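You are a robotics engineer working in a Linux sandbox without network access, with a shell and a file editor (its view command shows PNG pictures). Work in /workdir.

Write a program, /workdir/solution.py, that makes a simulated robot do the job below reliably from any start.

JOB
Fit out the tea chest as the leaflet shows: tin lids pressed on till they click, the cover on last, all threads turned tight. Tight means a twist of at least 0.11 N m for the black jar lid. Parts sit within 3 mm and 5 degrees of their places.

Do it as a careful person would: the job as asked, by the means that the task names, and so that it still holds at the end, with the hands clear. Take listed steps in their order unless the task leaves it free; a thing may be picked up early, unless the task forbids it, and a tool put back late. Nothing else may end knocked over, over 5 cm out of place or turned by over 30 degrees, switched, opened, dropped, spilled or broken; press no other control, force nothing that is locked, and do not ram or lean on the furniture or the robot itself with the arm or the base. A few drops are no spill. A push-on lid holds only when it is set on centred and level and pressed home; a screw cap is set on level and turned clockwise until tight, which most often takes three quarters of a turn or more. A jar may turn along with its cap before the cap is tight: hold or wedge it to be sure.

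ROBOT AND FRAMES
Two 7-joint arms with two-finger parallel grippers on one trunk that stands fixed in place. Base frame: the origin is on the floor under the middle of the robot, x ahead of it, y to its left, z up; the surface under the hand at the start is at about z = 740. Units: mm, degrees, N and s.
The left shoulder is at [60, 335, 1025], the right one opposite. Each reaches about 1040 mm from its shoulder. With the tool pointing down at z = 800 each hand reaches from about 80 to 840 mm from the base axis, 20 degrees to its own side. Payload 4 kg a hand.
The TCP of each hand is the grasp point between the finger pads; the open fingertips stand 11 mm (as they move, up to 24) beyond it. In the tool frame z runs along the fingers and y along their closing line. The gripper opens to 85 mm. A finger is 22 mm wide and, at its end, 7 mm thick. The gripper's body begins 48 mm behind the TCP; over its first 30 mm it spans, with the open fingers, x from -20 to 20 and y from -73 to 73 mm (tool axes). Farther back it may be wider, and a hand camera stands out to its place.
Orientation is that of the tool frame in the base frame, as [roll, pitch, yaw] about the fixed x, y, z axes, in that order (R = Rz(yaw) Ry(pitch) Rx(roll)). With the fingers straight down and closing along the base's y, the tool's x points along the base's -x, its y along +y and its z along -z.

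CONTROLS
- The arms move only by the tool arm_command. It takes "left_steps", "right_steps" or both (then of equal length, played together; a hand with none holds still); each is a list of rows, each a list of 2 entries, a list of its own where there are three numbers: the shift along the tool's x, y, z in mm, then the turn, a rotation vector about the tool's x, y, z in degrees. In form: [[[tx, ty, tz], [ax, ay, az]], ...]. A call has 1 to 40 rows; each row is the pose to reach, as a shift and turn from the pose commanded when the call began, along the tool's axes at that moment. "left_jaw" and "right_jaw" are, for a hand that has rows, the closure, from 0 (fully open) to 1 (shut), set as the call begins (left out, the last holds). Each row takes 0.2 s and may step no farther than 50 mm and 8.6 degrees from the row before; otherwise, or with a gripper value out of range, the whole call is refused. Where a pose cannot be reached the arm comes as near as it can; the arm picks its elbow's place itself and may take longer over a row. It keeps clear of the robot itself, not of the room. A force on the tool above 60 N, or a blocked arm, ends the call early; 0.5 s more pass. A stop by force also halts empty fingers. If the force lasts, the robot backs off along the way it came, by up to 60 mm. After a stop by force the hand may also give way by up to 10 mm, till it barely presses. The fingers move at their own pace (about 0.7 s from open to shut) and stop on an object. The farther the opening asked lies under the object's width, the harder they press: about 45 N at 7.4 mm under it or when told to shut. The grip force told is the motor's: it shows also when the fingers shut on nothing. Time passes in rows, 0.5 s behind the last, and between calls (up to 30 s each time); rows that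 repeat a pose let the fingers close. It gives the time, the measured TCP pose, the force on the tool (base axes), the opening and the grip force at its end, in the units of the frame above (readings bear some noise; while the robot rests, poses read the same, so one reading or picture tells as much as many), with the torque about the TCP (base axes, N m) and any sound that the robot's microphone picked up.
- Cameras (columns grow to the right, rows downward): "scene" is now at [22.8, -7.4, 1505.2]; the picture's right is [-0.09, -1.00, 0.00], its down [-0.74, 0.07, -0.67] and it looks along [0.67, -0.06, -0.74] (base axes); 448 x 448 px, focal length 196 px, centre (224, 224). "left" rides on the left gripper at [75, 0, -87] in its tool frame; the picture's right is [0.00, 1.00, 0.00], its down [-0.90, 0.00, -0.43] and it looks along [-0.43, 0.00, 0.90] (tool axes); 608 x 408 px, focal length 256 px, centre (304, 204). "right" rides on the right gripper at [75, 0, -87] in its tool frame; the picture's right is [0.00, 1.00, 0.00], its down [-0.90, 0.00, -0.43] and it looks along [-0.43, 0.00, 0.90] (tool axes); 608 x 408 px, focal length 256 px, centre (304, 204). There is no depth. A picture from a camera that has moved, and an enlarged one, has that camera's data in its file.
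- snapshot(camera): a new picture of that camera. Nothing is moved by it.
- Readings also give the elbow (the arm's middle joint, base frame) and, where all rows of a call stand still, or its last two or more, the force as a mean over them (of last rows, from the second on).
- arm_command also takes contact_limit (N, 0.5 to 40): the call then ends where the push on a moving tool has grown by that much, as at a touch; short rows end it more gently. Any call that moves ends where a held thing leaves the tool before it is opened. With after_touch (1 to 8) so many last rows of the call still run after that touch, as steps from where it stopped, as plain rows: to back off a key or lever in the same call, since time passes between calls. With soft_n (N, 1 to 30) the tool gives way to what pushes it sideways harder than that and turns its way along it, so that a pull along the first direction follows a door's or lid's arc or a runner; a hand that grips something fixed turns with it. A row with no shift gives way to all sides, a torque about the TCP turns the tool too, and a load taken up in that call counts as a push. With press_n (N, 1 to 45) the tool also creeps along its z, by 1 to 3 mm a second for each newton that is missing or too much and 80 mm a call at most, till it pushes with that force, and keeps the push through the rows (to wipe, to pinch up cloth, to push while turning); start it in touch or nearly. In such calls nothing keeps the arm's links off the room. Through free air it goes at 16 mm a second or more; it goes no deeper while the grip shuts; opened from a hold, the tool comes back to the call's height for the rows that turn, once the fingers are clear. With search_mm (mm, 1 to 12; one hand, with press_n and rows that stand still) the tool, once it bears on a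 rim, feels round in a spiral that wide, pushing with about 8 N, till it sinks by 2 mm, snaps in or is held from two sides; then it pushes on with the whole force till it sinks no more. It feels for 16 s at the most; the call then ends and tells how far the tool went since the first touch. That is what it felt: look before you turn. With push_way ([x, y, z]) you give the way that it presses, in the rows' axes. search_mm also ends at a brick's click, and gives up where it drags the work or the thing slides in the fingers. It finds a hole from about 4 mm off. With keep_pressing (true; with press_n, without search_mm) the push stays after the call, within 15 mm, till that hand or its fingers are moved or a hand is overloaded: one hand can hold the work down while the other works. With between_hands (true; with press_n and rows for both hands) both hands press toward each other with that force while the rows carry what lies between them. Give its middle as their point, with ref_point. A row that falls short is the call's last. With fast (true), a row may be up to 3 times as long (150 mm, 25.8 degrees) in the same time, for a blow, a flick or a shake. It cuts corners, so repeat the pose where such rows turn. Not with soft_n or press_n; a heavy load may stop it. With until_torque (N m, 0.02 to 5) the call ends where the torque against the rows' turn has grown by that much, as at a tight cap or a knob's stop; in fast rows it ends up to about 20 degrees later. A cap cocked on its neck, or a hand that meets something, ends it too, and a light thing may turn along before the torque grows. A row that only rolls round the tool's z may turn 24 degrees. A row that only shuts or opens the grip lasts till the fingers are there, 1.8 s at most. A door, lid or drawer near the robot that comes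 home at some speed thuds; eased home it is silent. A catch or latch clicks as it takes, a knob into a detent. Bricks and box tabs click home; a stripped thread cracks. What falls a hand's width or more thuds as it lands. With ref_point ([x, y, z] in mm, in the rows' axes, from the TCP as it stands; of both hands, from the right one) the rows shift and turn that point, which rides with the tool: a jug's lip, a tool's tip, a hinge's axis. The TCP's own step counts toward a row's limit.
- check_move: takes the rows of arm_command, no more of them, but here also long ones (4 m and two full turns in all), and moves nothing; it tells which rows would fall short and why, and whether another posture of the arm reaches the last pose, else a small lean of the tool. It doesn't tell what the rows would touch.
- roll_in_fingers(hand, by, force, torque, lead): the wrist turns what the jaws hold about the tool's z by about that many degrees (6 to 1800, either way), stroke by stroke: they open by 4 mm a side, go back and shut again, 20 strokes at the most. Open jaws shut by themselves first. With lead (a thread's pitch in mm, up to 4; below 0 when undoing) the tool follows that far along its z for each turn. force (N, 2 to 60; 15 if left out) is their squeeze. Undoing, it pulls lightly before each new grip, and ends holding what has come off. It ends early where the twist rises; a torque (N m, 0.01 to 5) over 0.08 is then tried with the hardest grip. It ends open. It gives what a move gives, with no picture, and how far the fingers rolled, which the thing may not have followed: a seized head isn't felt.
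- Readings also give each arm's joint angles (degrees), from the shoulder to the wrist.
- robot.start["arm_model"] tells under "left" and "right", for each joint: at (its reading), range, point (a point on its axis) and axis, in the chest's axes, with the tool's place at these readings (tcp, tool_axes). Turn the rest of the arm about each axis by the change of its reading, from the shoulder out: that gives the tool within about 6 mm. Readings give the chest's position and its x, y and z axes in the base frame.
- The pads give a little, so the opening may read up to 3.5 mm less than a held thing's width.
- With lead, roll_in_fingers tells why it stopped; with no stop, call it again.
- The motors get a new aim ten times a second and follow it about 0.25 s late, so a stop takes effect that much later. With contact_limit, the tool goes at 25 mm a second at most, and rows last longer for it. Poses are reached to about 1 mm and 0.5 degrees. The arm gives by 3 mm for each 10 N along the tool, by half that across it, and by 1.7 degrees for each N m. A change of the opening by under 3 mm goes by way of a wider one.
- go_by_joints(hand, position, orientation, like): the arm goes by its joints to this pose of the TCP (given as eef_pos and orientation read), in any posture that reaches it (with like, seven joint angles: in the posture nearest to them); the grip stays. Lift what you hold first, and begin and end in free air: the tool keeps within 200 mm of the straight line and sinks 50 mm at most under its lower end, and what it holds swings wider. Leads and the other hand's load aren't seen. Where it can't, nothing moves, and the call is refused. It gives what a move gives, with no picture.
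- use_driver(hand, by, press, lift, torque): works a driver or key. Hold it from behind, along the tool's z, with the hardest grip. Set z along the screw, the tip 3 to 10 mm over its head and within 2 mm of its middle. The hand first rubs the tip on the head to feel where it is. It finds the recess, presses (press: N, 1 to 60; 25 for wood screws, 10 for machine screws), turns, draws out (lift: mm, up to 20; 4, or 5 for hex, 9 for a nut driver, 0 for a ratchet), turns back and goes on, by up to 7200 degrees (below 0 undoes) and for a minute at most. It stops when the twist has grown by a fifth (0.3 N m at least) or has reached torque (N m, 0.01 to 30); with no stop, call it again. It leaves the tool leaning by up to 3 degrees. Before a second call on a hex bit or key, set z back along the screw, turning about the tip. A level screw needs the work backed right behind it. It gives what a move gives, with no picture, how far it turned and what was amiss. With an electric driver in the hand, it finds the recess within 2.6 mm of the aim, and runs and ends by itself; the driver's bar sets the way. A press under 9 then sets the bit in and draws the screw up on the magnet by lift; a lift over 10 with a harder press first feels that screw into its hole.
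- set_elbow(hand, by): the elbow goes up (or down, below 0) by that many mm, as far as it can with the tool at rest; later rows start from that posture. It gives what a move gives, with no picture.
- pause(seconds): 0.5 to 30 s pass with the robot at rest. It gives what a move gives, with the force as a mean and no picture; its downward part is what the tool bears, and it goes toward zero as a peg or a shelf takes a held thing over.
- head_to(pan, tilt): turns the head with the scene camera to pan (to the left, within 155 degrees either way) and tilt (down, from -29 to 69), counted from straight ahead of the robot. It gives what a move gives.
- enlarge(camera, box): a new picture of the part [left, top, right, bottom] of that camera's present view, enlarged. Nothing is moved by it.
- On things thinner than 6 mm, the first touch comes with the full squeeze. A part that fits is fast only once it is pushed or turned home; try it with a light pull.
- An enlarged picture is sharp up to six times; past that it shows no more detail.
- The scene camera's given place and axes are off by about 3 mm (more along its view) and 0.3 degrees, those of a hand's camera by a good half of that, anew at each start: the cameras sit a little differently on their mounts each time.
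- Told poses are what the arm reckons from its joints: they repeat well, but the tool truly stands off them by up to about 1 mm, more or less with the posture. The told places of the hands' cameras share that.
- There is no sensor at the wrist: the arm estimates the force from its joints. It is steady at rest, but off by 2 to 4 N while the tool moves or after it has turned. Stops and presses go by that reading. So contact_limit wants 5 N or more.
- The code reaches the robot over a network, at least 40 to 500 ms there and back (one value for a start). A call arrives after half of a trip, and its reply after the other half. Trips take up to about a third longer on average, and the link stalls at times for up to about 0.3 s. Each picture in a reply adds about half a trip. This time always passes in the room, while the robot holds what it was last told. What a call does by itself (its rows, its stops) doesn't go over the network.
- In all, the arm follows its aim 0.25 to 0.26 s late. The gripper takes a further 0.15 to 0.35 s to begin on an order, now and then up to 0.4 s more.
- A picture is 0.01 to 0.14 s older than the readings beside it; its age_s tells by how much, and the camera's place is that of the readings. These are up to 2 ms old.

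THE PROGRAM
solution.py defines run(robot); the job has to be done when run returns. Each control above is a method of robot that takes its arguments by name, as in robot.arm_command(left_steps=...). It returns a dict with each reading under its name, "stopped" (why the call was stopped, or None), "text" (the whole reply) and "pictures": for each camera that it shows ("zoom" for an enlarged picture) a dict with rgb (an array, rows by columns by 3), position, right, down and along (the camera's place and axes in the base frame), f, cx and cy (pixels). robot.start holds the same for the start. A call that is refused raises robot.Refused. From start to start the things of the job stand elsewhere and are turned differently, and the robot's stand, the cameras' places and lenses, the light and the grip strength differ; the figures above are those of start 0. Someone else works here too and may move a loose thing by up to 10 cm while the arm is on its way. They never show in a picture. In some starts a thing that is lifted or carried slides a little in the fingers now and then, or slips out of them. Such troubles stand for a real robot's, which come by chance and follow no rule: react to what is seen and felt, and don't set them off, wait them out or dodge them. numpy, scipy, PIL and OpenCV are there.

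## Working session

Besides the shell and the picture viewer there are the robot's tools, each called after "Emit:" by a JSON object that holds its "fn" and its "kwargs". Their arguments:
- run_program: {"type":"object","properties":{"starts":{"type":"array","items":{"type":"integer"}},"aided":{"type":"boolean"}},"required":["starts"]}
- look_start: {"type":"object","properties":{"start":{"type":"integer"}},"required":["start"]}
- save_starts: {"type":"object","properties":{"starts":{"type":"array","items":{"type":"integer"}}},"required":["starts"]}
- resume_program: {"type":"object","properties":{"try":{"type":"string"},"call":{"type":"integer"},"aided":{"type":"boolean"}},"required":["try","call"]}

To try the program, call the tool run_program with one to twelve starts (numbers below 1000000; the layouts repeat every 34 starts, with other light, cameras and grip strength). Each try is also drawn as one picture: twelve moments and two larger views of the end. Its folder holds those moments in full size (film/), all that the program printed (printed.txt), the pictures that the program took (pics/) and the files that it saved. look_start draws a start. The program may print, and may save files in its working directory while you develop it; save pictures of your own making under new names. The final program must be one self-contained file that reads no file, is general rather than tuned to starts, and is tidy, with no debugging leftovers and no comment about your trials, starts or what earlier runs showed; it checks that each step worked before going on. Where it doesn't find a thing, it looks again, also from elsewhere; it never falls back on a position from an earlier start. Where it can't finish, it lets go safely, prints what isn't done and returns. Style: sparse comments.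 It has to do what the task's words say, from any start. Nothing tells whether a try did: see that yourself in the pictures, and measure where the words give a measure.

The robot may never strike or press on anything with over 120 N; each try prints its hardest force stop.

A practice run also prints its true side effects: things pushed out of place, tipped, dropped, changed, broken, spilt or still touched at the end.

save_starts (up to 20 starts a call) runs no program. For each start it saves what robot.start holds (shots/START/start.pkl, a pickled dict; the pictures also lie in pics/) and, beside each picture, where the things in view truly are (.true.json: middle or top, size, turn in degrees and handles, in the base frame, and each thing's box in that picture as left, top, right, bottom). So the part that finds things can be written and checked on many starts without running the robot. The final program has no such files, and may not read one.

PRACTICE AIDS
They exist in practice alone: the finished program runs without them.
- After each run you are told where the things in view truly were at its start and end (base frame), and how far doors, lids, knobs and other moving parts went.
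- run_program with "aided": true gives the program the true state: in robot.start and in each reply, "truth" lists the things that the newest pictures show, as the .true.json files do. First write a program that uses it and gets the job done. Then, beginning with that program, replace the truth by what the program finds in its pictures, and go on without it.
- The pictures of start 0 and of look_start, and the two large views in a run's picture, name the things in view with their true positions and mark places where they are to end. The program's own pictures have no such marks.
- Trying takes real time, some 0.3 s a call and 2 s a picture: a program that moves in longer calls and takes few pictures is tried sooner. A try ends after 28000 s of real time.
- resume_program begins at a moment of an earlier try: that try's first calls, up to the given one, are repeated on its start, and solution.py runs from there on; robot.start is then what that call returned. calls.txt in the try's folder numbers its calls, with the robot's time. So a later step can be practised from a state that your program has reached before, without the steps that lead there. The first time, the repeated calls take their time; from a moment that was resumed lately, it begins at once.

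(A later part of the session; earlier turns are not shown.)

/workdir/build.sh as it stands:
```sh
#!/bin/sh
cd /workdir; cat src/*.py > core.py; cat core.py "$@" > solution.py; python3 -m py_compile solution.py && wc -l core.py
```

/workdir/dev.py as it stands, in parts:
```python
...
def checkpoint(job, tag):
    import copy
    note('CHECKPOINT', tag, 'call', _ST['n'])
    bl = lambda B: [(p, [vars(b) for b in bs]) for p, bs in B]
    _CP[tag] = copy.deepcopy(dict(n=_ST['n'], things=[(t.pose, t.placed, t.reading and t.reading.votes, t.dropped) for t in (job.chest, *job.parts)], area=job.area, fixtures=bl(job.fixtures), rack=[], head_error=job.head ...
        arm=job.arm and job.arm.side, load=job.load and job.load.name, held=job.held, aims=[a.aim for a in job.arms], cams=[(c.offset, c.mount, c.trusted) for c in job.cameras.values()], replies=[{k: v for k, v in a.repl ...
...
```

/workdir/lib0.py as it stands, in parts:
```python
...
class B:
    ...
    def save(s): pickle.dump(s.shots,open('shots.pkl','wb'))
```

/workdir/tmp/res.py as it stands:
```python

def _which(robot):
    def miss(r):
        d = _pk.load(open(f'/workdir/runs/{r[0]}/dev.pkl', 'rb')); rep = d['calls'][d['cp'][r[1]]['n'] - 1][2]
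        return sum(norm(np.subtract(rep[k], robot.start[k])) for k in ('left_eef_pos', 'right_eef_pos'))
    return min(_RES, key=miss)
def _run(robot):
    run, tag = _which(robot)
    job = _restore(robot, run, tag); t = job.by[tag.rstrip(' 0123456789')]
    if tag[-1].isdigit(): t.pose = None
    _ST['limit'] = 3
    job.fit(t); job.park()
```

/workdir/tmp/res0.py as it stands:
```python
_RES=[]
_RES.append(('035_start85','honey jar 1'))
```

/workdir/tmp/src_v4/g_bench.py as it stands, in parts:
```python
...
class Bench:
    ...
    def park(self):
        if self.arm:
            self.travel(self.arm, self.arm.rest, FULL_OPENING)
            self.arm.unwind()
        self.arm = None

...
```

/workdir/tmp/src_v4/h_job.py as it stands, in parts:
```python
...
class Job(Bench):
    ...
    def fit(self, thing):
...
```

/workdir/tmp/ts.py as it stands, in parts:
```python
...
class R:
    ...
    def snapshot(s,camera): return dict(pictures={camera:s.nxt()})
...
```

```bash
cd /workdir && cat src/h_job.py
```

```text
# ---------------------------------------------------------------- the job

ATTEMPTS = 8


def note(*words):
    pass


class Job(Bench):
    def find_chest(self):
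        """Fix the chest with a hand camera, and put the head's error right for the other things."""
        rough = self.chest.pose
        if not self.read_label(self.chest):
            raise Trouble('the front of the chest was not found')
        self.head_error = frame(*(self.chest.pose - rough)[:2, 3])
        for thing in self.parts:
            if thing.pose is not None:
                thing.pose = self.head_error @ thing.pose
                self.fixtures += [(thing.pose, [RACK_SLOT])] * bool(thing.shape.foot)

    def neighbours(self, thing):
        beside = [t for t in self.parts if t.placed and t not in (thing, thing.base) and not t.shape.foot]
        return [t.body for t in beside] + self.fixtures

    def bring(self, thing):
        """Take a thing to its place, by way of a nearer spot where no one grasp serves."""
        for _ in range(3):
            if thing.stands:
                break
            self.stand_up(thing)
            if not self.examine(thing, thing.pose[:3, 3]):
                raise Lost(thing)
        planner = Planner(self.arms, thing.shape)
        plan = self.plan_home(thing, planner)
        if plan.cost > (200 if thing.shape.foot else 45):
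            detour = self.plan_aside(thing, planner)
            if detour.cost + 25 < plan.cost:
                note('DETOUR', thing.name, round(plan.cost, 1), round(detour.cost, 1), detour.goal[:2, 3])
                self.set_aside(thing, detour)
                plan = self.plan_home(thing, planner)
            elif not plan.arm:
                self.make_room(thing)
                plan = self.plan_home(thing, planner)
        self.pick(thing, plan)
        self.insert(thing, inv(thing.home) @ plan.goal)

    def plan_home(self, thing, planner):
        if thing.reading and not self.read_label(thing):
            return Plan()
        turns = [0] if thing.shape.label else range(0, 360, thing.shape.period or 15)
        return planner.best(thing.pose, self.bodies(thing), thing.home, self.neighbours(thing), turns)

    def plan_aside(self, thing, planner):
        bodies, best = self.bodies(thing), Plan()
        for spot in self.free_spots(thing):
            if best.cost > 60:
                plan = planner.best(thing.pose, bodies, spot, bodies, range(0, 360, 30))
                best = plan if plan.cost + 5 < best.cost else best
        return best

    def set_aside(self, thing, plan):
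        self.pick(thing, plan)
        self.carry_over(plan.goal)
        self.put_down()

    def make_room(self, thing):
        """Move the nearest loose part away from a thing that the fingers cannot get at."""
        gaps = {t: distance([t.body], apply(thing.pose, thing.shape.skin)).min() for t in self.parts
                if t is not thing and t.pose is not None and t.stands and not t.shape.foot}
        for other in sorted((t for t in gaps if gaps[t] < 50), key=gaps.get):
            plan = self.plan_aside(other, Planner(self.arms, other.shape))
            if plan.arm:
                note('MAKEROOM', other.name)
                return self.set_aside(other, plan)
        raise Trouble(f'no grasp serves for the {thing.name}')

    def stand_up(self, thing):
        """Stand a fallen thing on a free spot, from hand to hand if one alone cannot turn it so far."""
        options = [*grasps(thing.shape), *(pinches(thing.shape) if thing.shape is not COVER else ())]
        for grasp, failed in product(options, thing.failed_grips):
            grasp.cost += 20 * same_hold(thing.pose @ grasp.pose, failed)
        planner = Planner(self.arms, thing.shape, options)
        plan = self.plan_aside(thing, planner)
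        first, second = planner.relay(thing.pose, self.bodies(thing))
        note('STANDUP', thing.name, round(plan.cost, 1), round(first.cost, 1), round(second.cost, 1))
        if plan.cost > first.cost + 70:
            plan = first
        if not plan.arm:
            return self.make_room(thing)
        thing.failed_grips.append(thing.pose @ plan.grasp.pose)
        self.pick(thing, plan)
        self.carry_over(self.hand_over(thing, second) if plan is first else plan.goal)
        self.put_down()
        thing.failed_grips.pop()

    def hand_over(self, thing, plan):
        """Pass the load to the other hand. Returns where that can set it down."""
        giver, taker, grasp = self.arm, plan.arm, plan.grasp
        self.travel(giver, giver.ready)
        giver.swing_to(plan.goal @ inv(self.held))
        self.check_load()
        tool = giver.pose @ self.held @ grasp.pose
        if distance([(giver.pose, gripper(self.width))], apply(tool, hand_skin(grasp.width))).min() < 2:
            raise Trouble(f'the {thing.name} has slid too far')
        onward = Planner(self.arms, thing.shape).berth(taker, grasp, self.free_spots(thing), self.bodies())
        try:
            taker.swing_to(tool @ frame(z=-BACK))
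            taker.move(tool @ frame(z=-50), opening=grasp.width + ROOM, dwell=3)
            taker.move(tool, step=5, contact_limit=10)
            taker.jaws(grasp.width - 10)
            if not taker.holds(grasp.width):
                raise Trouble(f'the {thing.name} did not go from hand to hand')
            self.arm, self.width, self.origin = taker, grasp.width, onward
            self.held = self.seen = inv(grasp.pose)
        finally:
            idle = giver if self.arm is taker else taker
            idle.jaws(idle.opening + ROOM)
            idle.reach_for(idle.aim @ frame(z=-BACK), step=20)
            idle.swing_to(idle.rest)
        self.travel(taker, taker.ready)
        self.check_load()
        return onward

    def grip(self, thing, plan):
        if not plan.arm:
            raise Trouble(f'no grasp serves for the {thing.name}')
        arm, grasp, self.width = plan.arm, plan.grasp.pose, plan.grasp.width
        note('PLAN', thing.name, round(plan.cost, 1), arm.side, round(lean(thing.pose @ grasp)))
        self.travel(arm, over(raised(thing.pose @ grasp, 45)), self.width + plan.room)
        self.sight(thing, 16, 12 if thing.shape is COVER else 5)
        tool = thing.pose @ grasp
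        drop = max(25, TABLE + 95 - tool[2, 3])
        arm.move(raised(tool, drop))
        if arm.lower(drop, 8, 5):
            raise Trouble(f'the fingers met something over the {thing.name}')
        self.sight(thing, 5, 3)
        if norm((thing.pose @ grasp - arm.pose)[:3, 3]) > 1.2:
            arm.settle(thing.pose @ grasp)
        arm.jaws(self.width - 10)
        self.check_grip(thing)
        view = self.look(thing.shape, thing.pose)
        self.sight(thing, 3, 2 if thing.stands else 6, view)
        return view

    def pick(self, thing, plan):
        view = self.grip(thing, plan)
        self.load, self.held, self.origin = thing, inv(view.tool) @ thing.pose, thing.pose
        self.seen = self.match_load(view, self.held).pose if thing.stands else self.held
        self.lift()
        self.check_load()

    def lift(self):
        rise = CARRY - self.load.shape.underside(self.arm.aim @ self.held)
        self.arm.move(raised(self.arm.aim, max(0, rise)), step=15)

    def check_grip(self, thing):
        if not self.arm.holds(self.width):
            raise Trouble(f'the {thing.name} is not in the fingers')

    def match_load(self, view, seen):
        """Find the load in the fingers, given its last seen pose in the tool frame."""
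        def model(eye):
            edges = edge_model(self.load.shape, eye)
            edges[2] *= lean(view.tool) < STEEP     # contrasts hold only against the table
            return edges

        pivot = view.tool @ frame(z=16)
        search, doubt = np.array([[6, 0, 6, 0, 6, 0], [3, .3, 2, .2, 4, .5]])
        found = align([view], model, view.tool @ seen, pivot, 0 * search, doubt, self.bodies())
        for pitch in (0, 12, -12, 24, -24):
            if found.share < (0.8 if pitch else 0.88):
                start = pivot @ twist([0, 0, 0, 0, pitch, 0]) @ frame(z=-16) @ seen
                other = align([view], model, start, pivot, search, doubt, self.bodies())
                found = other if other.share > found.share + 0.1 else found
        return replace(found, pose=inv(view.tool) @ found.pose)

    def check_load(self):
        """See that the thing is still held, and whether it has slid in the fingers."""
        thing = self.load
        self.check_grip(thing)
        found = self.match_load(self.look(thing.shape, self.arm.pose @ self.held), self.seen)
        if not found:
            raise Trouble(f'the {thing.name} sits askew in the fingers')
        slide = found.pose @ inv(self.seen)
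        if (abs(untwist(frame(z=-16) @ slide @ frame(z=16))) > [0.8, 1, 1.2, 2, 1.5, 2]).any():
            note('SLID', thing.name, untwist(frame(z=-16) @ slide @ frame(z=16)).round(1))
            self.held, self.seen = slide @ self.held, found.pose

    def let_go(self):
        self.load = None
        self.arm.jaws(self.width + RELEASE)
        self.withdraw()

    def withdraw(self):
        self.arm.move(raised(self.arm.aim, 30), step=12)
        self.arm.move(raised(self.arm.aim, 35), opening=FULL_OPENING, dwell=2)

    def carry_over(self, place):
        self.travel(self.arm, raised(place, CARRY - TABLE) @ inv(self.held))
        self.check_load()
        self.arm.move(raised(place, 70) @ inv(self.held))

    def put_down(self):
        """Lower the load till it rests, and leave it there."""
        arm, thing = self.arm, self.load
        arm.lower(thing.shape.underside(arm.aim @ self.held) - TABLE + 8, 7)
        self.check_grip(thing)
        thing.pose = rested(thing.shape, arm.pose @ self.held)
        self.let_go()

    def line_up(self, thing, turn):
        """Bring the load just over its seat, by sight."""
        arm, base = self.arm, thing.base
        seated = thing.home @ turn @ inv(self.held)
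        cost = Planner(self.arms, thing.shape).coster(thing.home, 0, self.neighbours(thing), slack=6)
        if cost(arm, seated, self.width) == math.inf:
            raise Trouble(f'the {thing.name} has slid too far')
        self.travel(arm, aside(raised(seated, CARRY - thing.home[2, 3]), 0 if base is self.chest else -38))
        self.check_load()
        self.sight(self.chest, 10, 4, self.look())
        if base is self.chest:
            arm.move(raised(thing.home @ turn, thing.entry + 10) @ inv(self.held), step=15, dwell=1)
            self.refine(base, 1.5, 1, self.look())
        else:
            self.sight(base, 4, 4)

    def insert(self, thing, turn):
        arm = self.arm
        for nudge in ((0, 0), (0, 0), (0.8, 0.8), (-0.8, -0.8)):
            self.line_up(thing, turn)
            start = raised(thing.home @ frame(*nudge) @ turn, thing.entry + 4)
            if thing.base is not self.chest:
                arm.glide([(raised(start, up) @ inv(self.held), 0) for up in (10, 5)], step=15, dwell=1)
            arm.settle(start @ inv(self.held))
            arm.sounds = ''
            touched = arm.lower(thing.entry + 10 - thing.play, 8, 3)
            if thing.fixing == 'push' or not (touched or arm.heard_snap):
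                self.check_load()
            self.check_grip(thing)
            reached = arm.pose @ self.held
            note('LOWERED', thing.name, np.round(untwist(inv(thing.home @ turn) @ reached), 1))
            if (reached - thing.home)[2, 3] < thing.play + (4 if thing.fixing else 2.5) and tilt(reached) < 4:
                break
            self.lift()
            self.check_load()
        else:
            raise Trouble(f'the {thing.name} does not go in')
        thing.pose, thing.placed = frame(*reached[:2, 3], thing.home[2, 3], heading(reached)), True
        if thing.shape.radius < PITCH / 2 and (arm.heard_snap or not thing.fixing):
            self.centre(thing)
        thing.fast = arm.heard_snap or not thing.fixing
        self.let_go()

    def centre(self, thing):
        """Slide a held part, and the tin or jar that it is fixed on, to the middle of its cell."""
        turn = wrap(heading(thing.ideal) - heading(thing.pose), thing.shape.period) if thing.shape.period else 0
        goal = frame(*thing.ideal[:3, 3], heading(thing.pose) + turn)
        if apart(goal, thing.pose) > 0.5 or abs(turn) > 1:
            self.arm.move(goal @ inv(thing.pose) @ self.arm.aim)
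            thing.pose = goal
        if thing.fixing:
            thing.base.pose = frame(*thing.base.home[:3, 3], heading(thing.base.pose))

    def press(self, thing):
        """Press on a lid till it snaps, or on a divider till it is flush."""
        arm, top = self.arm, thing.shape.height
        opening = min(20, thing.shape.width - 8)
        tool = rigid(arm.aim[:3, :3], apply(thing.home, [0, 0, top])) @ frame(z=-fingertip(opening))
        tool = raised(tool, 11 * math.sin(math.radians(lean(tool))))
        arm.sounds = ''
        arm.move(raised(tool, 40), opening=opening, dwell=3)
        for force in (8, 20, 35):
            arm.move(raised(tool, thing.play + 8), step=12)
            arm.lower(thing.play + 14 + force / 3, force, 3)
            proud = (arm.pose - tool)[2, 3]
            note('PRESSED', thing.name, round(proud, 1))
            thing.fast = proud < 2 if thing.fixing == 'push' else arm.heard_snap or force > 30 and proud < 0.5
            if thing.fast:
                break
        self.withdraw()
        if not thing.fast:
            thing.placed, thing.dropped = False, thing.home[:3, 3]
            raise Trouble(f'the {thing.name} does not go home')

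    def screw(self, cap):
        """Turn the cap tight, with the square jar wedged in its cell, and set the jar straight again."""
        around = self.neighbours(cap)
        self.grip(cap, Planner(self.arms, CAP, grasps(CAP, [0])).best(cap.pose, around, cap.pose, around, [-90], 8))
        checkpoint(self, 'screw')
        arm, rolled, stiff = self.arm, 0, False
        while not stiff and rolled < 1200:
            angle, stiff = arm.roll_load(540)
            rolled += max(angle, 100)
        cap.fast = stiff and rolled > 240
        if not cap.fast:
            if stiff:
                arm.roll_load(-rolled - 60)
            cap.placed, cap.dropped = False, cap.home[:3, 3]
            raise Trouble(f'the {cap.name} does not take the thread')
        arm.jaws(CAP.width - 10)
        for turn in (4, -7):
            arm.play([arm.aim @ frame(yaw=turn * share) for share in np.linspace(0.2, 1, 5)])
            note('TORQUE', arm.read('torque'))
        self.refine(self.chest, 6, 8, self.look())
        cap.pose = frame(*arm.pose[:2, 3], cap.home[2, 3])
        self.refine(cap, 4, 0)
        self.centre(cap)
        self.let_go()

    def confirm(self, thing):
        """See that a thing is in its place. Returns whether it sits true."""
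        if thing.shape is not COVER:
            self.sight(self.chest, 8, 8 if thing.shape is CAP else 3)
        if thing.fixing == 'snap' and thing.fast:
            thing.pose = thing.home
        elif not self.refine(thing, 4, 6 if thing.shape is JAR else 3) and not (thing.fixing and thing.fast):
            raise Lost(thing)
        note('RESULT', thing.name, np.round(untwist(inv(thing.ideal) @ thing.pose), 1))
        turn = wrap(heading(thing.ideal) - heading(thing.pose), thing.shape.period or 1)
        return apart(thing.pose, thing.ideal) < 1.7 and abs(turn) < 3

    def straighten(self, thing):
        """Take hold of a part that stands loose in its cell, and set it in the middle."""
        around = self.neighbours(thing)
        plan = Planner(self.arms, thing.shape).best(thing.pose, around, thing.pose, around, [0], 8)
        if plan.arm and not thing.fixing and thing.shape.radius < PITCH * 0.6:
            note('STRAIGHTEN', thing.name)
            self.grip(thing, plan)
            self.refine(self.chest, 2, 1, self.look())
            self.centre(thing)
            self.let_go()

    def recover(self):
        """Put back what is in the fingers and get the hand clear."""
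        arm, thing = self.arm, self.load
        if thing and arm.holds(self.width):
            with suppress(Trouble, self.robot.Refused):
                self.lift()
                self.carry_over(self.origin)
            self.check_grip(thing)
            thing.dropped = arm.pose[:3, 3]
            self.put_down()
        elif arm:
            if thing:
                thing.dropped, self.load = arm.pose[:3, 3], None
            arm.jaws(arm.opening + 10)
            arm.reach_for(over(arm.aim), step=15)

    def at_home(self, thing):
        """Whether a thing has fallen into its place. One with a label still has to come out again."""
        thing.pose, thing.placed, thing.reading = thing.home, True, None
        self.travel(*self.viewpoint(thing), FULL_OPENING)
        found = self.match(thing, 4, 6)
        thing.pose = found.pose if found.share > 0.65 else None
        thing.placed = thing.pose is not None and not thing.shape.label
        thing.fast = thing.placed and not thing.fixing
        return thing.pose is not None

    def track_down(self, thing, surveys):
        """Examine the spots where a thing may be. If that finds nothing, go by the survey."""
        surveyed, home = (thing.pose, thing.reading), thing.home[:3, 3]
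        spots = [] if thing.pose is None else [thing.pose[:3, 3]]
        spots += [*islice(self.traces(thing, surveys), 4), home]
        if thing.dropped is not None:
            spots.append(thing.dropped)
            costs = np.arange(len(spots)) + norm((spots - thing.dropped)[:, :2], axis=1) / 70
            spots = [spots[k] for k in np.argsort(costs)]
            if thing.shape.loops and norm((thing.dropped - home)[:2]) < 60 and self.at_home(thing):
                return
        for k, spot in enumerate(spots):
            with suppress(Trouble):
                if all(norm((spot - other)[:2]) > 35 for other in spots[:k]) and self.examine(thing, spot):
                    return
        thing.pose, thing.reading = surveyed
        if thing.pose is None:
            raise Lost(thing)

    def locate(self, thing, attempt):
        """Find a thing again: standing on the table, in its place, or wherever it may have fallen."""
        surveys = self.survey(closely=attempt > 2 and thing.pose is None, afresh=attempt % 4 == 3)
        if self.chest.reading:
            self.find_chest()
        if thing.placed:
            self.travel(*self.viewpoint(thing), FULL_OPENING)
            self.confirm(thing)
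        elif thing.pose is None or thing.dropped is not None or attempt > 1:
            self.track_down(thing, surveys)

    def fit(self, thing):
        for attempt in range(ATTEMPTS):
            try:
                if attempt:
                    self.recover()
                    checkpoint(self, f'{thing.name} {attempt}')
                if attempt or thing.pose is None:
                    self.locate(thing, attempt)
                if not thing.placed:
                    self.bring(thing)
                if thing.fixing == 'screw' and not thing.fast:
                    thing.pose[2, 3] = thing.home[2, 3] + thing.play
                    self.screw(thing)
                elif thing.fixing and not thing.fast:
                    self.press(thing)
                if not self.confirm(thing):
                    self.straighten(thing)
                    self.confirm(thing)
                return
            except Lost as lost:
                last = lost
                if lost.thing is thing:
                    thing.pose, thing.placed, thing.fast = None, False, False
                self.chest_moved = lost.thing is self.chest
            except (Trouble, self.robot.Refused) as trouble:
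                last = trouble
            print(f'Trouble with the {thing.name}: {last}.')
        raise Trouble(f'the {thing.name} could not be fitted')

    def run(self):
        try:
            for self.arm, camera in self.cameras.items():
                self.park()
                camera.calibrate()
            self.steps()
        except (Trouble, self.robot.Refused) as trouble:
            print(f'Stopped: {trouble}. Not done:', ', '.join(t.name for t in self.parts if not t.fast))
            for step in (self.recover, self.park):
                with suppress(Trouble, self.robot.Refused):
                    step()

    def steps(self):
        for thing in self.parts:
            if not thing.placed:
                checkpoint(self, thing.name)
                self.fit(thing)
        self.park()


def run(robot):
    Job(robot).run()
```

```bash
cd /workdir && cat dev.py tmp/r.sh tmp/lg.sh; ls runs/044_start147/pics | head -90 | tr '\n' ' '
```

```text
# ================= development wrapper (not part of the final program)
import pickle as _pk, time as _time, traceback as _tb
np.set_printoptions(suppress=True)
_LOG = open('log.txt', 'w'); _FITS = []; _PICS = []; _CALLS = []; _ST = dict(n=0, truth={}, pic=-1, job=None)
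def note(*w): print(*w, file=_LOG, flush=True)
def _r(v, n=1): return np.round(np.array(v, float), n).tolist()
class _Robot:
    def __init__(s, r): s.r = r; s.start = r.start; s.Refused = r.Refused; s.tr(r.start)
    def tr(s, rep):
        for t in rep.get('truth') or []:
            n = t['name']
            if n == 'short divider':
                old = [k for k in _ST['truth'] if k.startswith(n)]
                d = {k: norm(np.subtract(_ST['truth'][k]['centre'], t['centre'])) for k in old}
                n = min(d, key=d.get) if d and (len(d) == 2 or min(d.values()) < 10) else n + str(len(old))
            _ST['truth'][n] = t
    def __getattr__(s, name):
        def call(**kw):
            _ST['n'] += 1
            try: rep = getattr(s.r, name)(**kw)
            except s.r.Refused as e:
                note('REFUSED', name, str(e)[:200]); _CALLS.append((name, kw, str(e))); raise
            s.tr(rep)
            pics = {}
            for k, p in rep.get('pictures', {}).items():
                _ST['pic'] += 1; p['idx'] = _ST['pic']; pics[k] = {a: b for a, b in p.items() if a != 'rgb'}
                _PICS.append(dict(pics[k], cam=kw.get('camera'), call=_ST['n'], truth=rep.get('truth')))
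            _CALLS.append((name, kw, dict(rep, pictures=pics)))
            h = kw.get('hand') or ('left' if 'left_steps' in kw else 'right' if 'right_steps' in kw else None)
            if h and 'clock' in rep:
                extra = [l[:230] for l in rep['text'].split('\n') if not l.startswith(('clock', 'left_', 'right_', 'chest ', 'head pan')) and 'joints allow' not in l]
                extra = ['TOUCH' if 'changed by as much' in l else l for l in extra]
                o = {k.replace(h + '_', ''): (round(v, 2) if isinstance(v, float) else v) for k, v in kw.items() if 'steps' not in k and k != 'hand'}
                note(f"  #{_ST['n']} t{rep['clock']} {h[0]}", '' if name == 'arm_command' else name, len(kw.get(h + '_steps', [])), o or '', rep[h + '_eef_pos'], 'F', rep[h + '_force'], 'w', rep[h + '_width'], rep[h + '_finger_force'], 'q', [int(a) for a in rep[h + '_joint angles']][2:], *extra)
            return rep
        return call
_vi = View.__init__
def _view_init(self, picture, *a, **k):
    _vi(self, picture, *a, **k); self.idx = picture.get('idx', -1)
View.__init__ = _view_init
_em = edge_model
def edge_model(shape, eye):
    _ST['shape'] = _ST['shape'] or shape; return _em(shape, eye)
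_gm = group_model
def group_model(members, eye):
    _ST['members'] = [(p, _name(s), bool(s.hull)) for p, s in members]; return _gm(members, eye)
def _name(s):
    j = _ST['job']; return next(t.name for t in (j.chest, *j.parts) if t.shape.blocks is s.blocks)
_al = align
def align(views, model, pose, pivot, search, doubt, bodies=(), **k):
    view = views[0]
    _ST['shape'] = _ST['members'] = None; t = _time.process_time()
    m = _al(views, model, pose, pivot, search, doubt, bodies, **k)
    j = _ST['job']; name = 'fingers'
    if _ST['shape'] is not None: name = _name(_ST['shape'])
    d = untwist(inv(pivot) @ m.pose @ inv(pose) @ pivot)
    if _ST.get('quiet'): return m
    note(f'    fit{len(_FITS)} p{view.idx} {name}{" HELD" if doubt[4] else ""} d', _r(d, 2), 'at', _r(m.pose[:3, 3]), round(heading(m.pose), 1), f'share {m.share:.2f} n {m.count}', '' if m else 'BAD', f'{_time.process_time()-t:.1f}s')
    bl = lambda B: [(p, [vars(b) for b in bs]) for p, bs in B]
    _FITS.append(dict(idx=view.idx, name=name, members=_ST['members'], call=_ST['n'], cam=view.pose, tool=view.tool, hand=bl(view.hand), pose=pose, pivot=pivot, search=search, doubt=doubt, bodies=bl(bodies), out=m.pose, share=m.share, count=m.count))
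    return m
_mf = match_fallen
def match_fallen(views, shape, middles, bodies):
    _ST['quiet'] = 1; m = _mf(views, shape, middles, bodies); _ST['quiet'] = 0
    if m.pose is not None: align(views[:1], partial(group_model, [(frame(), shape)]), m.pose, frame(), np.zeros(6), np.zeros(6), bodies)
    return m
_EX = []; _VIEWS = []; _TRK = []
_bl = lambda B: [(p, [vars(b) for b in bs]) for p, bs in B]
_pv = lambda v: dict(idx=v.idx, cam=v.pose, tool=v.tool, hand=_bl(v.hand))
def _tname(n):
    w = n.split()
    return {'strainer': 'strainer basket', 'cover': 'chest cover'}.get(n) or ('short divider' if 'short' in n else f'{w[0]} tea tin' if w[-1] == 'tin' else f'{w[0]} tin lid' if w[-1] == 'lid' and len(w) == 2 else n)
_lk = Bench.look
def _look(self, *a, **k):
    v = _lk(self, *a, **k); _VIEWS.append(dict(_pv(v), wide=not a)); return v
Bench.look = _look
_ex = Bench.examine
def _examine(self, thing, spot, *a):
    n = len(_VIEWS); e = dict(name=thing.name, spot=np.array(spot), bodies=_bl(self.bodies(thing)), poses={t.name: (t.pose, t.placed) for t in (self.chest, *self.parts)})
    try: return _ex(self, thing, spot, *a)
    finally: _EX.append(dict(e, views=_VIEWS[n:], out=thing.pose, truth=[t for k, t in _ST['truth'].items() if k.startswith(_tname(thing.name))]))
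Bench.examine = _examine
_td = Job.track_down
def _track(self, thing, surveys):
    v = surveys[0].view
    _TRK.append(dict(name=thing.name, dropped=thing.dropped, head=dict(png=cv2.imencode('.png', np.uint8(v.rgb))[1], pose=v.pose, focal=v.focal, centre=v.centre), area=self.area, poses={t.name: (t.pose, t.placed) for t in (self.chest, *self.parts)}, truth=dict(_ST['truth']), fixtures=_bl(self.fixtures)))
    return _td(self, thing, surveys)
Job.track_down = _track
_ji = Job.__init__
def _job_init(self, robot):
    _ST['job'] = self; _ji(self, robot)
Job.__init__ = _job_init
_ti = Trouble.__init__
def _tr_init(self, *a):
    note('TROUBLE', *a); _ti(self, *a); _ST['troubles'] = _ST.get('troubles', 0) + 1
    if _ST['troubles'] > _ST.get('limit', 99): raise RuntimeError('too many troubles')
Trouble.__init__ = _tr_init
_CP = {}
def checkpoint(job, tag):
    import copy
    note('CHECKPOINT', tag, 'call', _ST['n'])
    bl = lambda B: [(p, [vars(b) for b in bs]) for p, bs in B]
    _CP[tag] = copy.deepcopy(dict(n=_ST['n'], things=[(t.pose, t.placed, t.reading and t.reading.votes, t.dropped) for t in (job.chest, *job.parts)], area=job.area, fixtures=bl(job.fixtures), rack=[], head_error=job.head_error,
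        arm=job.arm and job.arm.side, load=job.load and job.load.name, held=job.held, aims=[a.aim for a in job.arms], cams=[(c.offset, c.mount, c.trusted) for c in job.cameras.values()], replies=[{k: v for k, v in a.reply.items() if k != 'pictures'} for a in job.arms]))
def _restore(robot, folder, tag):
    d = _pk.load(open(f'/workdir/runs/{folder}/dev.pkl', 'rb')); c = d['cp'][tag]
    robot.start = _ST['start'] = d['start']; job = Job(robot); _ST['n'] = c['n']
    for t, (t.pose, t.placed, v, t.dropped) in ((t, (*x, None)[:4]) for t, x in zip((job.chest, *job.parts), c['things'])):
        t.fast = t.placed
        if v is not None: t.reading = LabelReading(t.shape.label); t.reading.votes = v
    lb = lambda B: [(p, [Block(**b) for b in bs]) for p, bs in B]
    job.area, job.fixtures, job.head_error, job.held = c['area'], lb(c['fixtures']) + lb(c['rack']), c['head_error'], c['held']
    job.arm = next((a for a in job.arms if a.side == c['arm']), None); job.load = next((t for t in job.parts if t.name == c['load']), None)
    for a, aim, rep, cam in zip(job.arms, c['aims'], c['replies'], c['cams']):
        a.aim, a.reply = aim, rep; k = job.cameras[a]; k.offset, k.mount, k.trusted = cam
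    job.by = {t.name: t for t in job.parts}
    return job
_run = run
def run(robot):
    try: _run(_Robot(robot))
    except Exception: note(_tb.format_exc()); print(_tb.format_exc()[-200:])
    finally: _pk.dump(dict(fits=_FITS, pics=_PICS, calls=_CALLS, start=_ST.get('start', robot.start), cp=_CP, ex=_EX, trk=_TRK), open('dev.pkl', 'wb'))
#!/bin/sh
# r.sh RUN TAG [RUN TAG ...]
cd /workdir; echo "_RES=[]" > tmp/res0.py
while [ -n "$1" ]; do echo "_RES.append(('$1','$2'))" >> tmp/res0.py; grep -H "CHECKPOINT $2 call" runs/$1/log.txt; shift 2; done
./build.sh dev.py tmp/res0.py ${X:-tmp/res.py}
#!/bin/sh
# lg.sh run from-regex to-regex
sed -n "/$2/,/$3/p" runs/$1/log.txt | sed 's/, /,/g; s/-0\.0\([],]\)/0\1/g; s/\b0\.0\([],]\)/0\1/g; s/ 0\.[0-9]s$//; s/^ *//; s/contact_limit/cl/' | cut -c1-${4:-400}
000_left.json 000_left.png 000_right.json 000_right.png 000_scene.json 000_scene.png 002_zoom.json 002_zoom.png 008_zoom.json 008_zoom.png 009_scene.json 009_scene.png 010_zoom.json 010_zoom.png 011_zoom.json 011_zoom.png 012_zoom.json 012_zoom.png 013_zoom.json 013_zoom.png 014_zoom.json 014_zoom.png 015_zoom.json 015_zoom.png 018_zoom.json 018_zoom.png 022_zoom.json 022_zoom.png 026_left.json 026_left.png 028_left.json 028_left.png 031_left.json 031_left.png 033_left.json 033_left.png 034_left.json 034_left.png 037_left.json 037_left.png 041_left.json 041_left.png 043_left.json 043_left.png 045_left.json 045_left.png 046_left.json 046_left.png 049_left.json 049_left.png 054_left.json 054_left.png 057_left.json 057_left.png 067_scene.json 067_scene.png 068_zoom.json 068_zoom.png 069_zoom.json 069_zoom.png 070_zoom.json 070_zoom.png 071_zoom.json 071_zoom.png 072_zoom.json 072_zoom.png 073_zoom.json 073_zoom.png 076_left.json 076_left.png 077_zoom.json 077_zoom.png 080_left.json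 080_left.png 081_zoom.json 081_zoom.png 083_left.json 083_left.png 084_zoom.json 084_zoom.png 088_zoom.json 088_zoom.png 091_left.json 091_left.png 094_left.json 094_left.png 097_left.json 097_left.png 099_left.json 099_left.png 
```

```bash
cd /workdir && cat > tmp/only1.py <<'E'

def _steps(self):
    for thing in self.parts[:1]:
        checkpoint(self, thing.name); self.fit(thing)
    self.park()
Job.steps = _steps
E
./build.sh dev.py tmp/only1.py; python3 - <<'E'
from PIL import Image
ims=[Image.open(f'/workdir/runs/044_start147/pics/{n}_left.png').convert('RGB') for n in ('031','037','041','043','046','049')]
W=Image.new('RGB',(608*2,408*3))
for k,i in enumerate(ims): W.paste(i,(k%2*608,k//2*408))
W.save('/workdir/tmp/m.png')
E
```

```text
1964 core.py
```

Emit:
{"fn": "run_program", "kwargs": {"starts": [147], "aided": true}}

```text
start 147: the program ran to its end; ended at 72 s after 40 calls; force stops 0; side effects: none; picture: runs/045_start147/film.png
truly, at the start (base frame, mm): tea chest middle [651.0, 6.0, 764.0], turned 18.0 degrees; long divider middle [579.0, 208.0, 767.0], turned -110.0 degrees; short divider middle [540.0, 222.0, 767.0], turned -110.0 degrees; short divider middle [500.0, 237.0, 767.0], turned -110.0 degrees; green tea tin middle [485.0, -38.0, 770.0], turned 78.0 degrees; red tea tin middle [586.0, -314.0, 770.0], turned -172.0 degrees; blue tea tin middle [430.0, -562.0, 770.0], turned -14.0 degrees; yellow tea tin middle [674.0, -154.0, 770.0], turned 98.0 degrees; honey jar middle [537.0, -207.0, 770.0], turned 85.0 degrees; drip cup middle [454.0, 357.0, 765.0], turned -66.0 degrees; strainer basket middle [749.0, 436.0, 762.0], turned -7.0 degrees; chest cover middle [820.0, 242.0, 774.0], turned -36.0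 degrees; green tin lid middle [496.0, -443.0, 747.0], turned 101.0 degrees; red tin lid middle [385.0, -356.0, 747.0], turned 60.0 degrees; blue tin lid middle [739.0, -374.0, 747.0], turned 145.0 degrees; yellow tin lid middle [639.0, -433.0, 747.0], turned 2.0 degrees
truly, at the end (base frame, mm): tea chest middle [651.0, 6.0, 764.0], turned 18.0 degrees; long divider middle [650.0, 6.0, 769.0], turned -162.0 degrees; short divider middle [540.0, 222.0, 767.0], turned -110.0 degrees; short divider middle [500.0, 237.0, 767.0], turned -110.0 degrees; green tea tin middle [485.0, -38.0, 770.0], turned 78.0 degrees; red tea tin middle [586.0, -314.0, 770.0], turned -172.0 degrees; blue tea tin middle [430.0, -562.0, 770.0], turned -14.0 degrees; yellow tea tin middle [674.0, -154.0, 770.0], turned 98.0 degrees; honey jar middle [537.0, -207.0, 770.0], turned 85.0 degrees; drip cup middle [454.0, 357.0, 765.0], turned -66.0 degrees; strainer basket middle [749.0, 436.0, 762.0], turned -7.0 degrees; chest cover middle [820.0, 242.0, 774.0], turned -36.0 degrees; green tin lid middle [496.0, -443.0, 747.0], turned 101.0 degrees; red tin lid middle [385.0, -356.0, 747.0], turned 60.0 degrees; blue tin lid middle [739.0, -374.0, 747.0], turned 145.0 degrees; yellow tin lid middle [639.0, -433.0, 747.0], turned 2.0 degrees
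```

View /workdir/tmp/m.png

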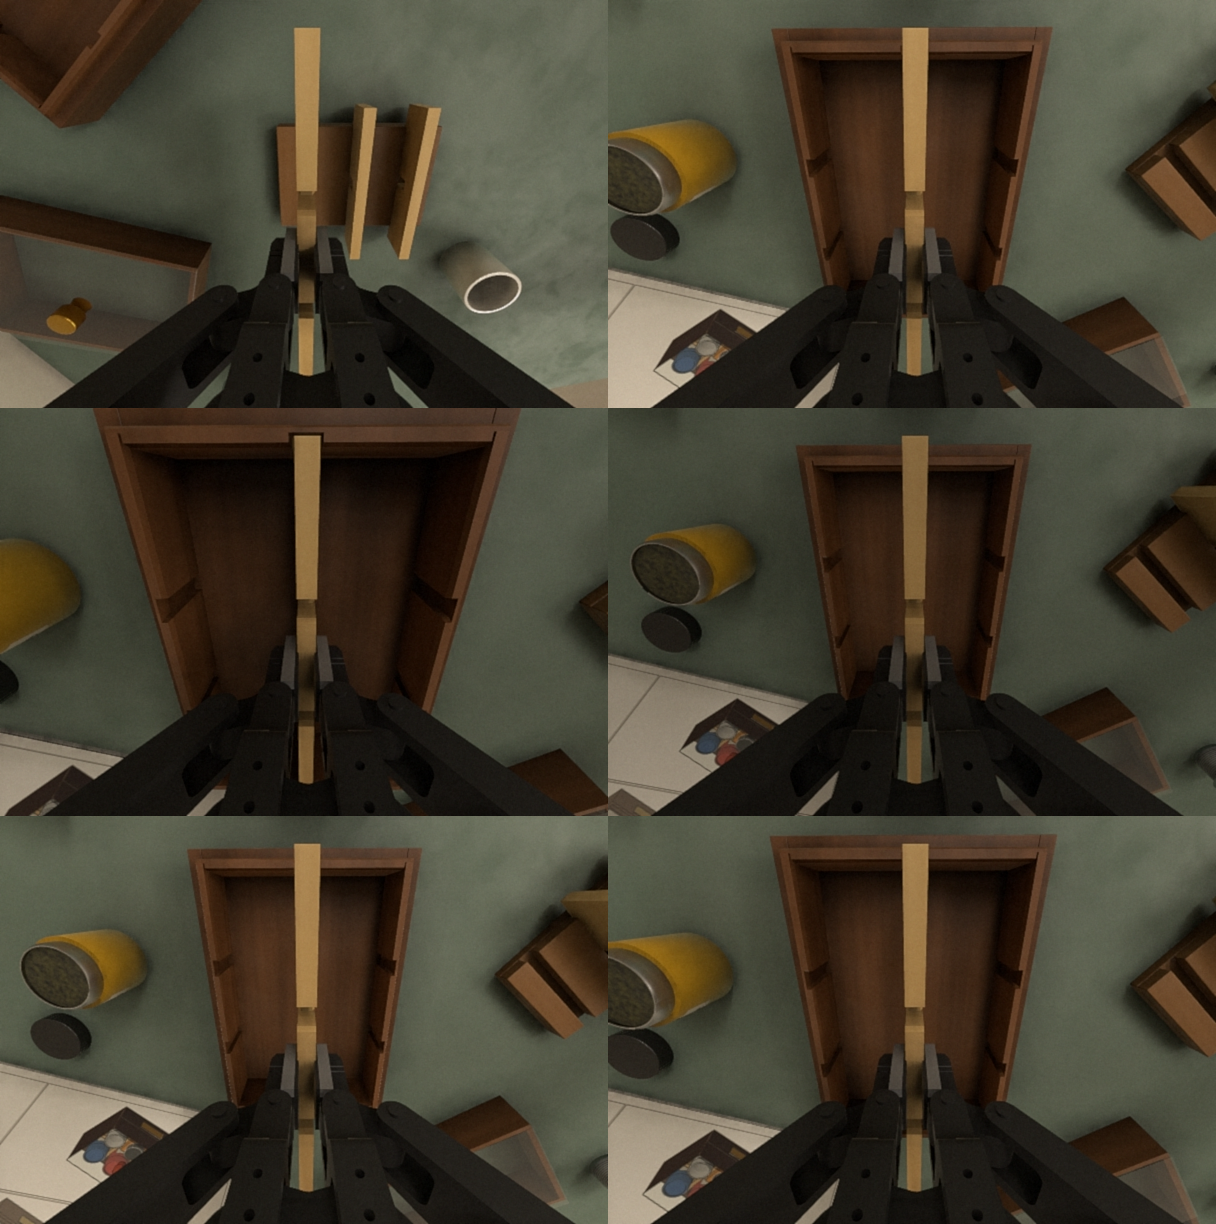

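```bash
cd /workdir && tmp/lg.sh 045_start147 'PLAN long' 'RESULT' 220; cat > solution.py <<'E'
def run(robot):
    print([l for l in robot.start['text'].split('\n') if not l.startswith(('right', 'chest', 'head'))])
    print([t for t in robot.snapshot(camera='left').get('truth') if 'long' in t['name'] or 'tea chest' in t['name']])
E
sed -n 1,140p src/d_vision.py
```

```text
PLAN long divider 8.3 left 0
#16 t32.9 r  19 {'jaw': 0.0} [480.9,-530.4,1080.8] F [1.0,-0.1,1.2] w 85.0 0.1 q [50,74,-19,88,-66]
#17 t35.8 r go_by_joints 0 {'position': [480.9,-380.4,1080.8],'orientation': [179.9,-0.1000000000000065,-109.50000000000001],'like': [-6.370777002040087,15.700018795920728,0,81.46347524431857,0.07523883873600844,82.95661
#18 t37.6 r  6  [478.9,-530.9,1079.3] F [1.7,0.2,0.2] w 85.0 0.0 q [9,74,-3,85,-98]
#19 t42.2 l  15 {'jaw': 0.74} [581.4,209.0,864.7] F [-1.0,-3.4,0.1] w 22.4 0.2 q [-2,83,2,56,95]
fit3 p10 long divider d [-1.82,1.35,0.51,0,0,0.04] at [578.8,207.5,748.5] 69.7 share 0.98 n 266 
#21 t43.7 l  4  [578.8,208.8,834.9] F [0.4,-4.7,-0.4] w 22.4 0.0 q [-1,84,1,52,96]
#22 t46.5 l  11 {'cl': 8} [579.0,207.8,791.9] F [-2.7,-0.4,-0.8] w 22.4 0.1 q [-2,86,1,47,96]
fit4 p11 long divider d [-0.07,-0.5,0.09,0,0,0.09] at [579.3,207.5,748.1] 69.8 share 0.97 n 240 
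#24 t48.0 l  1 {'jaw': 1.0} [579.0,207.8,792.1] F [-2.4,-0.4,-0.4] w 8.0 25.0 q [-2,86,1,47,96]
fit5 p12 long divider d [-0.12,0.39,0.17,0,0,-0.3] at [579.0,207.6,748.2] 69.5 share 0.91 n 222 
fit6 p12 long divider HELD d [0.08,0,-0.15,0,0.07,0] at [579.0,207.5,748.2] 69.5 share 0.96 n 210 
#26 t50.4 l  8  [578.7,208.1,873.0] F [-2.4,-0.2,-1.0] w 8.0 25.0 q [-2,82,1,58,96]
fit7 p13 long divider HELD d [0,0.02,0.03,0,0.03,-0.01] at [578.5,207.7,829.0] 69.5 share 0.92 n 208 
#28 t53.8 l  13  [651.7,6.3,871.9] F [-2.0,2.8,0.2] w 8.0 24.5 q [-12,39,11,80,128]
fit8 p14 long divider HELD d [0.01,-0.03,-0.01,0,0.11,0.01] at [651.1,6.5,827.8] 18.5 share 0.95 n 208 
fit9 p15 tea chest d [-0.87,-0.37,-0.24,0,0,-0.02] at [650.3,6.0,739.8] 18.4 share 0.82 n 600 
#31 t56.0 l  5  [651.0,6.4,842.5] F [-1.3,3.0,0.1] w 8.0 25.0 q [-12,41,11,77,128]
fit10 p16 tea chest d [0.1,-0.02,-0.12,0,0,0.05] at [650.3,6.0,739.9] 18.4 share 0.82 n 548 
#33 t57.2 l  2  [650.4,5.5,836.4] F [-0.5,2.6,-0.4] w 8.0 25.1 q [-12,42,11,76,128]
#34 t61.6 l  19 {'cl': 8} [650.5,5.4,794.4] F [-1.5,0,2.4] w 8.0 24.9 q [-12,44,12,71,127] TOUCH
LOWERED long divider [-0.5 -0.5 -0.1  0.1  0.1 -0.4]
#35 t62.7 l  1 {'jaw': 0.84} [650.4,5.5,794.3] F [-1.6,0.3,1.1] w 14.0 0.0 q [-12,44,12,71,127]
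#36 t64.3 l  5  [650.1,5.5,824.3] F [0.2,-0.2,0.4] w 14.0 0.1 q [-13,43,12,74,128]
#37 t66.0 l  6 {'jaw': 0.0} [650.1,6.0,859.3] F [0.4,0.2,1.1] w 85.0 0.0 q [-13,40,11,79,128]
fit11 p17 tea chest d [0.08,0.1,-0.18,0,0,-0.03] at [650.3,6.1,739.8] 18.4 share 0.79 n 882 
fit12 p18 long divider d [-0.11,0.12,0.13,0,0,-0.01] at [649.7,5.5,750.1] 18.0 share 0.84 n 134 
RESULT long divider [-0.5 -0.4 -0.   0.  -0.  -0.4]
# ---------------------------------------------------------------- pictures and edge models

MOUNT = rigid(np.array([[0, 1, 0], [-.90259, 0, -.43051], [-.43051, 0, .90259]]).T, [75, 0, -87])


def camera_pose(picture):
    left, _, right = np.linalg.svd(np.array([picture[axis] for axis in ('right', 'down', 'along')], float).T)
    return rigid(left @ right, picture['position'])


def sample(image, pixels):
    return cv2.remap(image, np.float32(pixels), None, cv2.INTER_LINEAR, borderMode=cv2.BORDER_REPLICATE)


class View:
    """A picture, its camera's pose and, for a hand camera, the hand that shows in it."""

    def __init__(self, picture, pose=None, tool=None, opening=0.0):
        self.rgb = np.float32(picture['rgb'])
        self.pose = camera_pose(picture) if pose is None else pose
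        self.eye = self.pose[:3, 3]
        self.focal = picture['f']
        self.centre = np.array([picture['cx'], picture['cy']]) - 0.5
        self.tool = tool
        self.hand = [] if tool is None else [(tool, gripper(opening)[3:] + [Block(20, 40, -80, -54)])]

    def project(self, points):
        local = (points - self.eye) @ self.pose[:3, :3]
        return self.centre + self.focal * local[..., :2] / local[..., 2:].clip(1)

    def colours(self, pixels):
        return sample(self.rgb, pixels)

    def frames(self, points):
        pixels = self.project(points)
        return ((pixels > 2) & (pixels < np.array(self.rgb.shape[1::-1]) - 3)).all(-1)

    def sees(self, points, bodies=()):
        near = self.eye + unit(points - self.eye) * norm(points - self.eye, axis=1, keepdims=True).clip(0, 190)
        return self.frames(points) & unhidden(points, self.eye, bodies) & unhidden(near, self.eye, self.hand, 0.2)


def unhidden(points, eye, bodies, margin=1.5):
    rays = points[:, None] + unit(eye - points)[:, None] * np.arange(4, 190, 3.0)[:, None]
    return distance(bodies, rays).min(1) > margin


def edge_model(shape, eye):
    """The edges that show from an eye given in the shape's frame: points, directions, contrasts."""
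    loops = [(loop, contrast) for loop, contrast in shape.loops
             if np.cross(loop[1] - loop[0], loop[2] - loop[1]) @ (eye - loop[0]) > 0]
    if shape.hull:
        points, contrast = shape.hull
        rays = (points - eye) @ facing(eye - points.mean(0))
        flat = rays[:, :2] / -rays[:, 2:]
        loops.append((points[cv2.convexHull(np.float32(flat * 1000), returnPoints=False).ravel()], contrast))
    parts = [np.zeros((3, 0, 3))]
    for loop, contrast in loops:
        points, ways = beads(loop, 3.0)
        parts.append(np.stack([points, ways, np.tile(contrast, (len(points), 1))]))
    return np.concatenate(parts, 1)


def group_model(members, eye):
    """The same for several (pose, shape) that may hide each other."""
    parts = []
    for pose, shape in members:
        points, ways, contrasts = edge_model(shape, apply(inv(pose), eye))
        edges = np.stack([apply(pose, points), ways @ pose[:3, :3].T, contrasts])
        others = [(p, s.blocks) for p, s in members if p is not pose]
        parts.append(edges[:, unhidden(edges[0], eye, others) & unhidden(edges[0], eye, [(pose, shape.blocks)], -2.5)])
    return np.concatenate(parts, 1)


class Edges:
    """The edge strength in a picture, on lines across the edges of a model."""

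    def __init__(self, view, points, ways, contrasts, reach):
        self.view, self.points = view, points
        self.pixels = view.project(points)
        along = unit(view.project(points + 0.1 * ways) - self.pixels)
        self.normals = np.c_[-along[:, 1], along[:, 0]]
        self.scale = view.focal / ((points - view.eye) @ view.pose[:3, 2])
        pixel = 1 / np.median(self.scale)
        self.step = max(0.5 * pixel, 0.12)
        self.count = int(reach / self.step) + 2
        offsets = np.arange(-self.count - 6, self.count + 7) * self.step
        lines = self.pixels[:, None] + (self.normals * self.scale[:, None])[:, None] * offsets[:, None]
        profile = 12 + np.mean([view.colours(lines + k * along[:, None]) for k in range(-2, 3)], 0)
        level = ndimage.gaussian_filter1d(profile, 2.5 / self.step, axis=1, mode='nearest')
        drop = (-5 * ndimage.gaussian_filter1d(profile, 2, axis=1, order=1) / level)[:, 6:-6]
        self.strength = np.where(contrasts.any(1)[:, None], (drop * contrasts[:, None]).sum(2),
                                 0.6 * norm(drop, axis=2)).clip(0)

    def slopes(self, pivot):
        """How far each edge moves outward for each of the six motions of the pivot frame."""
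        moved = [self.view.project(apply(pivot @ twist(0.1 * axis) @ inv(pivot), self.points)) for axis in np.eye(6)]
        return 10 * ((np.array(moved) - self.pixels) * self.normals).sum(2).T / self.scale[:, None]

    def support(self, pivot, motions):
        """The share of the model that lies on edges after each of the motions."""
        votes = ndimage.maximum_filter1d(self.strength / (self.strength + 0.12), 1 + 2 * int(0.5 / self.step), 1)
        slopes, shares = self.slopes(pivot), []
        for batch in np.array_split(motions, 1 + len(motions) // 4000):
            cells = np.rint(batch @ slopes.T / self.step + self.count).astype(int).clip(0, 2 * self.count)
            shares.append(votes[np.arange(len(votes)), cells].mean(1))
        return np.concatenate(shares)

    def nearest(self, spread):
        """The offset and the strength of the best edge close to each point."""
        offsets = np.arange(-self.count, self.count + 1) * self.step
        strength = self.strength
        peaks = (strength[:, 1:-1] >= strength[:, :-2]) & (strength[:, 1:-1] >= strength[:, 2:])
        best = 1 + (peaks * strength[:, 1:-1] / (1 + (offsets[1:-1] / spread) ** 2)).argmax(1)
        rows = np.arange(len(best))
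        before, peak, after = (strength[rows, best + k] for k in (-1, 0, 1))
        fraction = (0.5 * (after - before) / (2 * peak - before - after + 1e-9)).clip(-1, 1)
        return offsets[best] + fraction * self.step, peak * peaks[rows, best - 1]


@dataclass
class Match:
    pose: np.ndarray
    share: float = 0.0      # of the edge points in sight that lie on an edge
    count: int = 0          # edge points in sight

    def __bool__(self):
        return bool(self.count >= 20 and self.share > 0.37 + 1.5 / math.sqrt(self.count))


def align(views, model, pose, pivot, search, doubt, bodies=()):
    """Move a model onto the edges in some views.

    The motions are those of the pivot frame: search gives the range to be tried
    for each of the six, doubt how far each may plausibly be off.
    """
    def place(motion):
        return pivot @ twist(motion) @ inv(pivot) @ pose

    def in_sight(at):
```

Emit:
{"fn": "resume_program", "kwargs": {"try": "044_start147", "call": 32, "aided": true}}

```text
start 147: the program ran to its end; ended at 56 s after 1 calls; force stops 0; side effects: chest long is still touched; picture: runs/046_start147/film.png
truly, at the start (base frame, mm): tea chest middle [651.0, 6.0, 764.0], turned 18.0 degrees; long divider middle [579.0, 208.0, 767.0], turned -110.0 degrees; short divider middle [540.0, 222.0, 767.0], turned -110.0 degrees; short divider middle [500.0, 237.0, 767.0], turned -110.0 degrees; green tea tin middle [485.0, -38.0, 770.0], turned 78.0 degrees; red tea tin middle [586.0, -314.0, 770.0], turned -172.0 degrees; blue tea tin middle [430.0, -562.0, 770.0], turned -14.0 degrees; yellow tea tin middle [674.0, -154.0, 770.0], turned 98.0 degrees; honey jar middle [537.0, -207.0, 770.0], turned 85.0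 degrees; drip cup middle [454.0, 357.0, 765.0], turned -66.0 degrees; strainer basket middle [749.0, 436.0, 762.0], turned -7.0 degrees; chest cover middle [820.0, 242.0, 774.0], turned -36.0 degrees; green tin lid middle [496.0, -443.0, 747.0], turned 101.0 degrees; red tin lid middle [385.0, -356.0, 747.0], turned 60.0 degrees; blue tin lid middle [739.0, -374.0, 747.0], turned 145.0 degrees; yellow tin lid middle [639.0, -433.0, 747.0], turned 2.0 degrees
truly, at the end (base frame, mm): tea chest middle [651.0, 6.0, 764.0], turned 18.0 degrees; long divider middle [651.0, 6.0, 769.0], turned -162.0 degrees; short divider middle [540.0, 222.0, 767.0], turned -110.0 degrees; short divider middle [500.0, 237.0, 767.0], turned -110.0 degrees; green tea tin middle [485.0, -38.0, 770.0], turned 78.0 degrees; red tea tin middle [586.0, -314.0, 770.0], turned -172.0 degrees; blue tea tin middle [430.0, -562.0, 770.0], turned -14.0 degrees; yellow tea tin middle [674.0, -154.0, 770.0], turned 98.0 degrees; honey jar middle [537.0, -207.0, 770.0], turned 85.0 degrees; drip cup middle [454.0, 357.0, 765.0], turned -66.0 degrees; strainer basket middle [749.0, 436.0, 762.0], turned -7.0 degrees; chest cover middle [820.0, 242.0, 774.0], turned -36.0 degrees; green tin lid middle [496.0, -443.0, 747.0], turned 101.0 degrees; red tin lid middle [385.0, -356.0, 747.0], turned 60.0 degrees; blue tin lid middle [739.0, -374.0, 747.0], turned 145.0 degrees; yellow tin lid middle [639.0, -433.0, 747.0], turned 2.0 degrees
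['clock: 55.9', 'left_eef_pos: [651.0, 6.0, 794.3]', 'left_orientation: [-179.7, 0.3, -161.8]', 'left_force: [-0.5, 1.8, 6.8]', 'left_torque: [-0.22, 0.18, 0.08]', 'left_width: 8.0', 'left_finger_force: 25.1', 'left_joint angles: [24.4, 64.4, -12.8, 46.2, 12.3, 70.0, 127.6]', 'left_elbow: [407.0, 179.0, 1208.1]', "left joints allow a turn about the tool's z of: [50.0, -330.0]"]
[{'name': 'tea chest', 'centre': [651.0, 6.0, 764.0], 'size': [202.0, 140.0, 48.0], 'yaw': 18.0, 'tilt': 0, 'foot_top_z': [740.0, 788.0]}, {'name': 'long divider', 'centre': [651.0, 6.0, 769.0], 'size': [184.0, 8.0, 38.0], 'yaw': -162.0, 'tilt': 0, 'foot_top_z': [750.0, 788.0]}]
```

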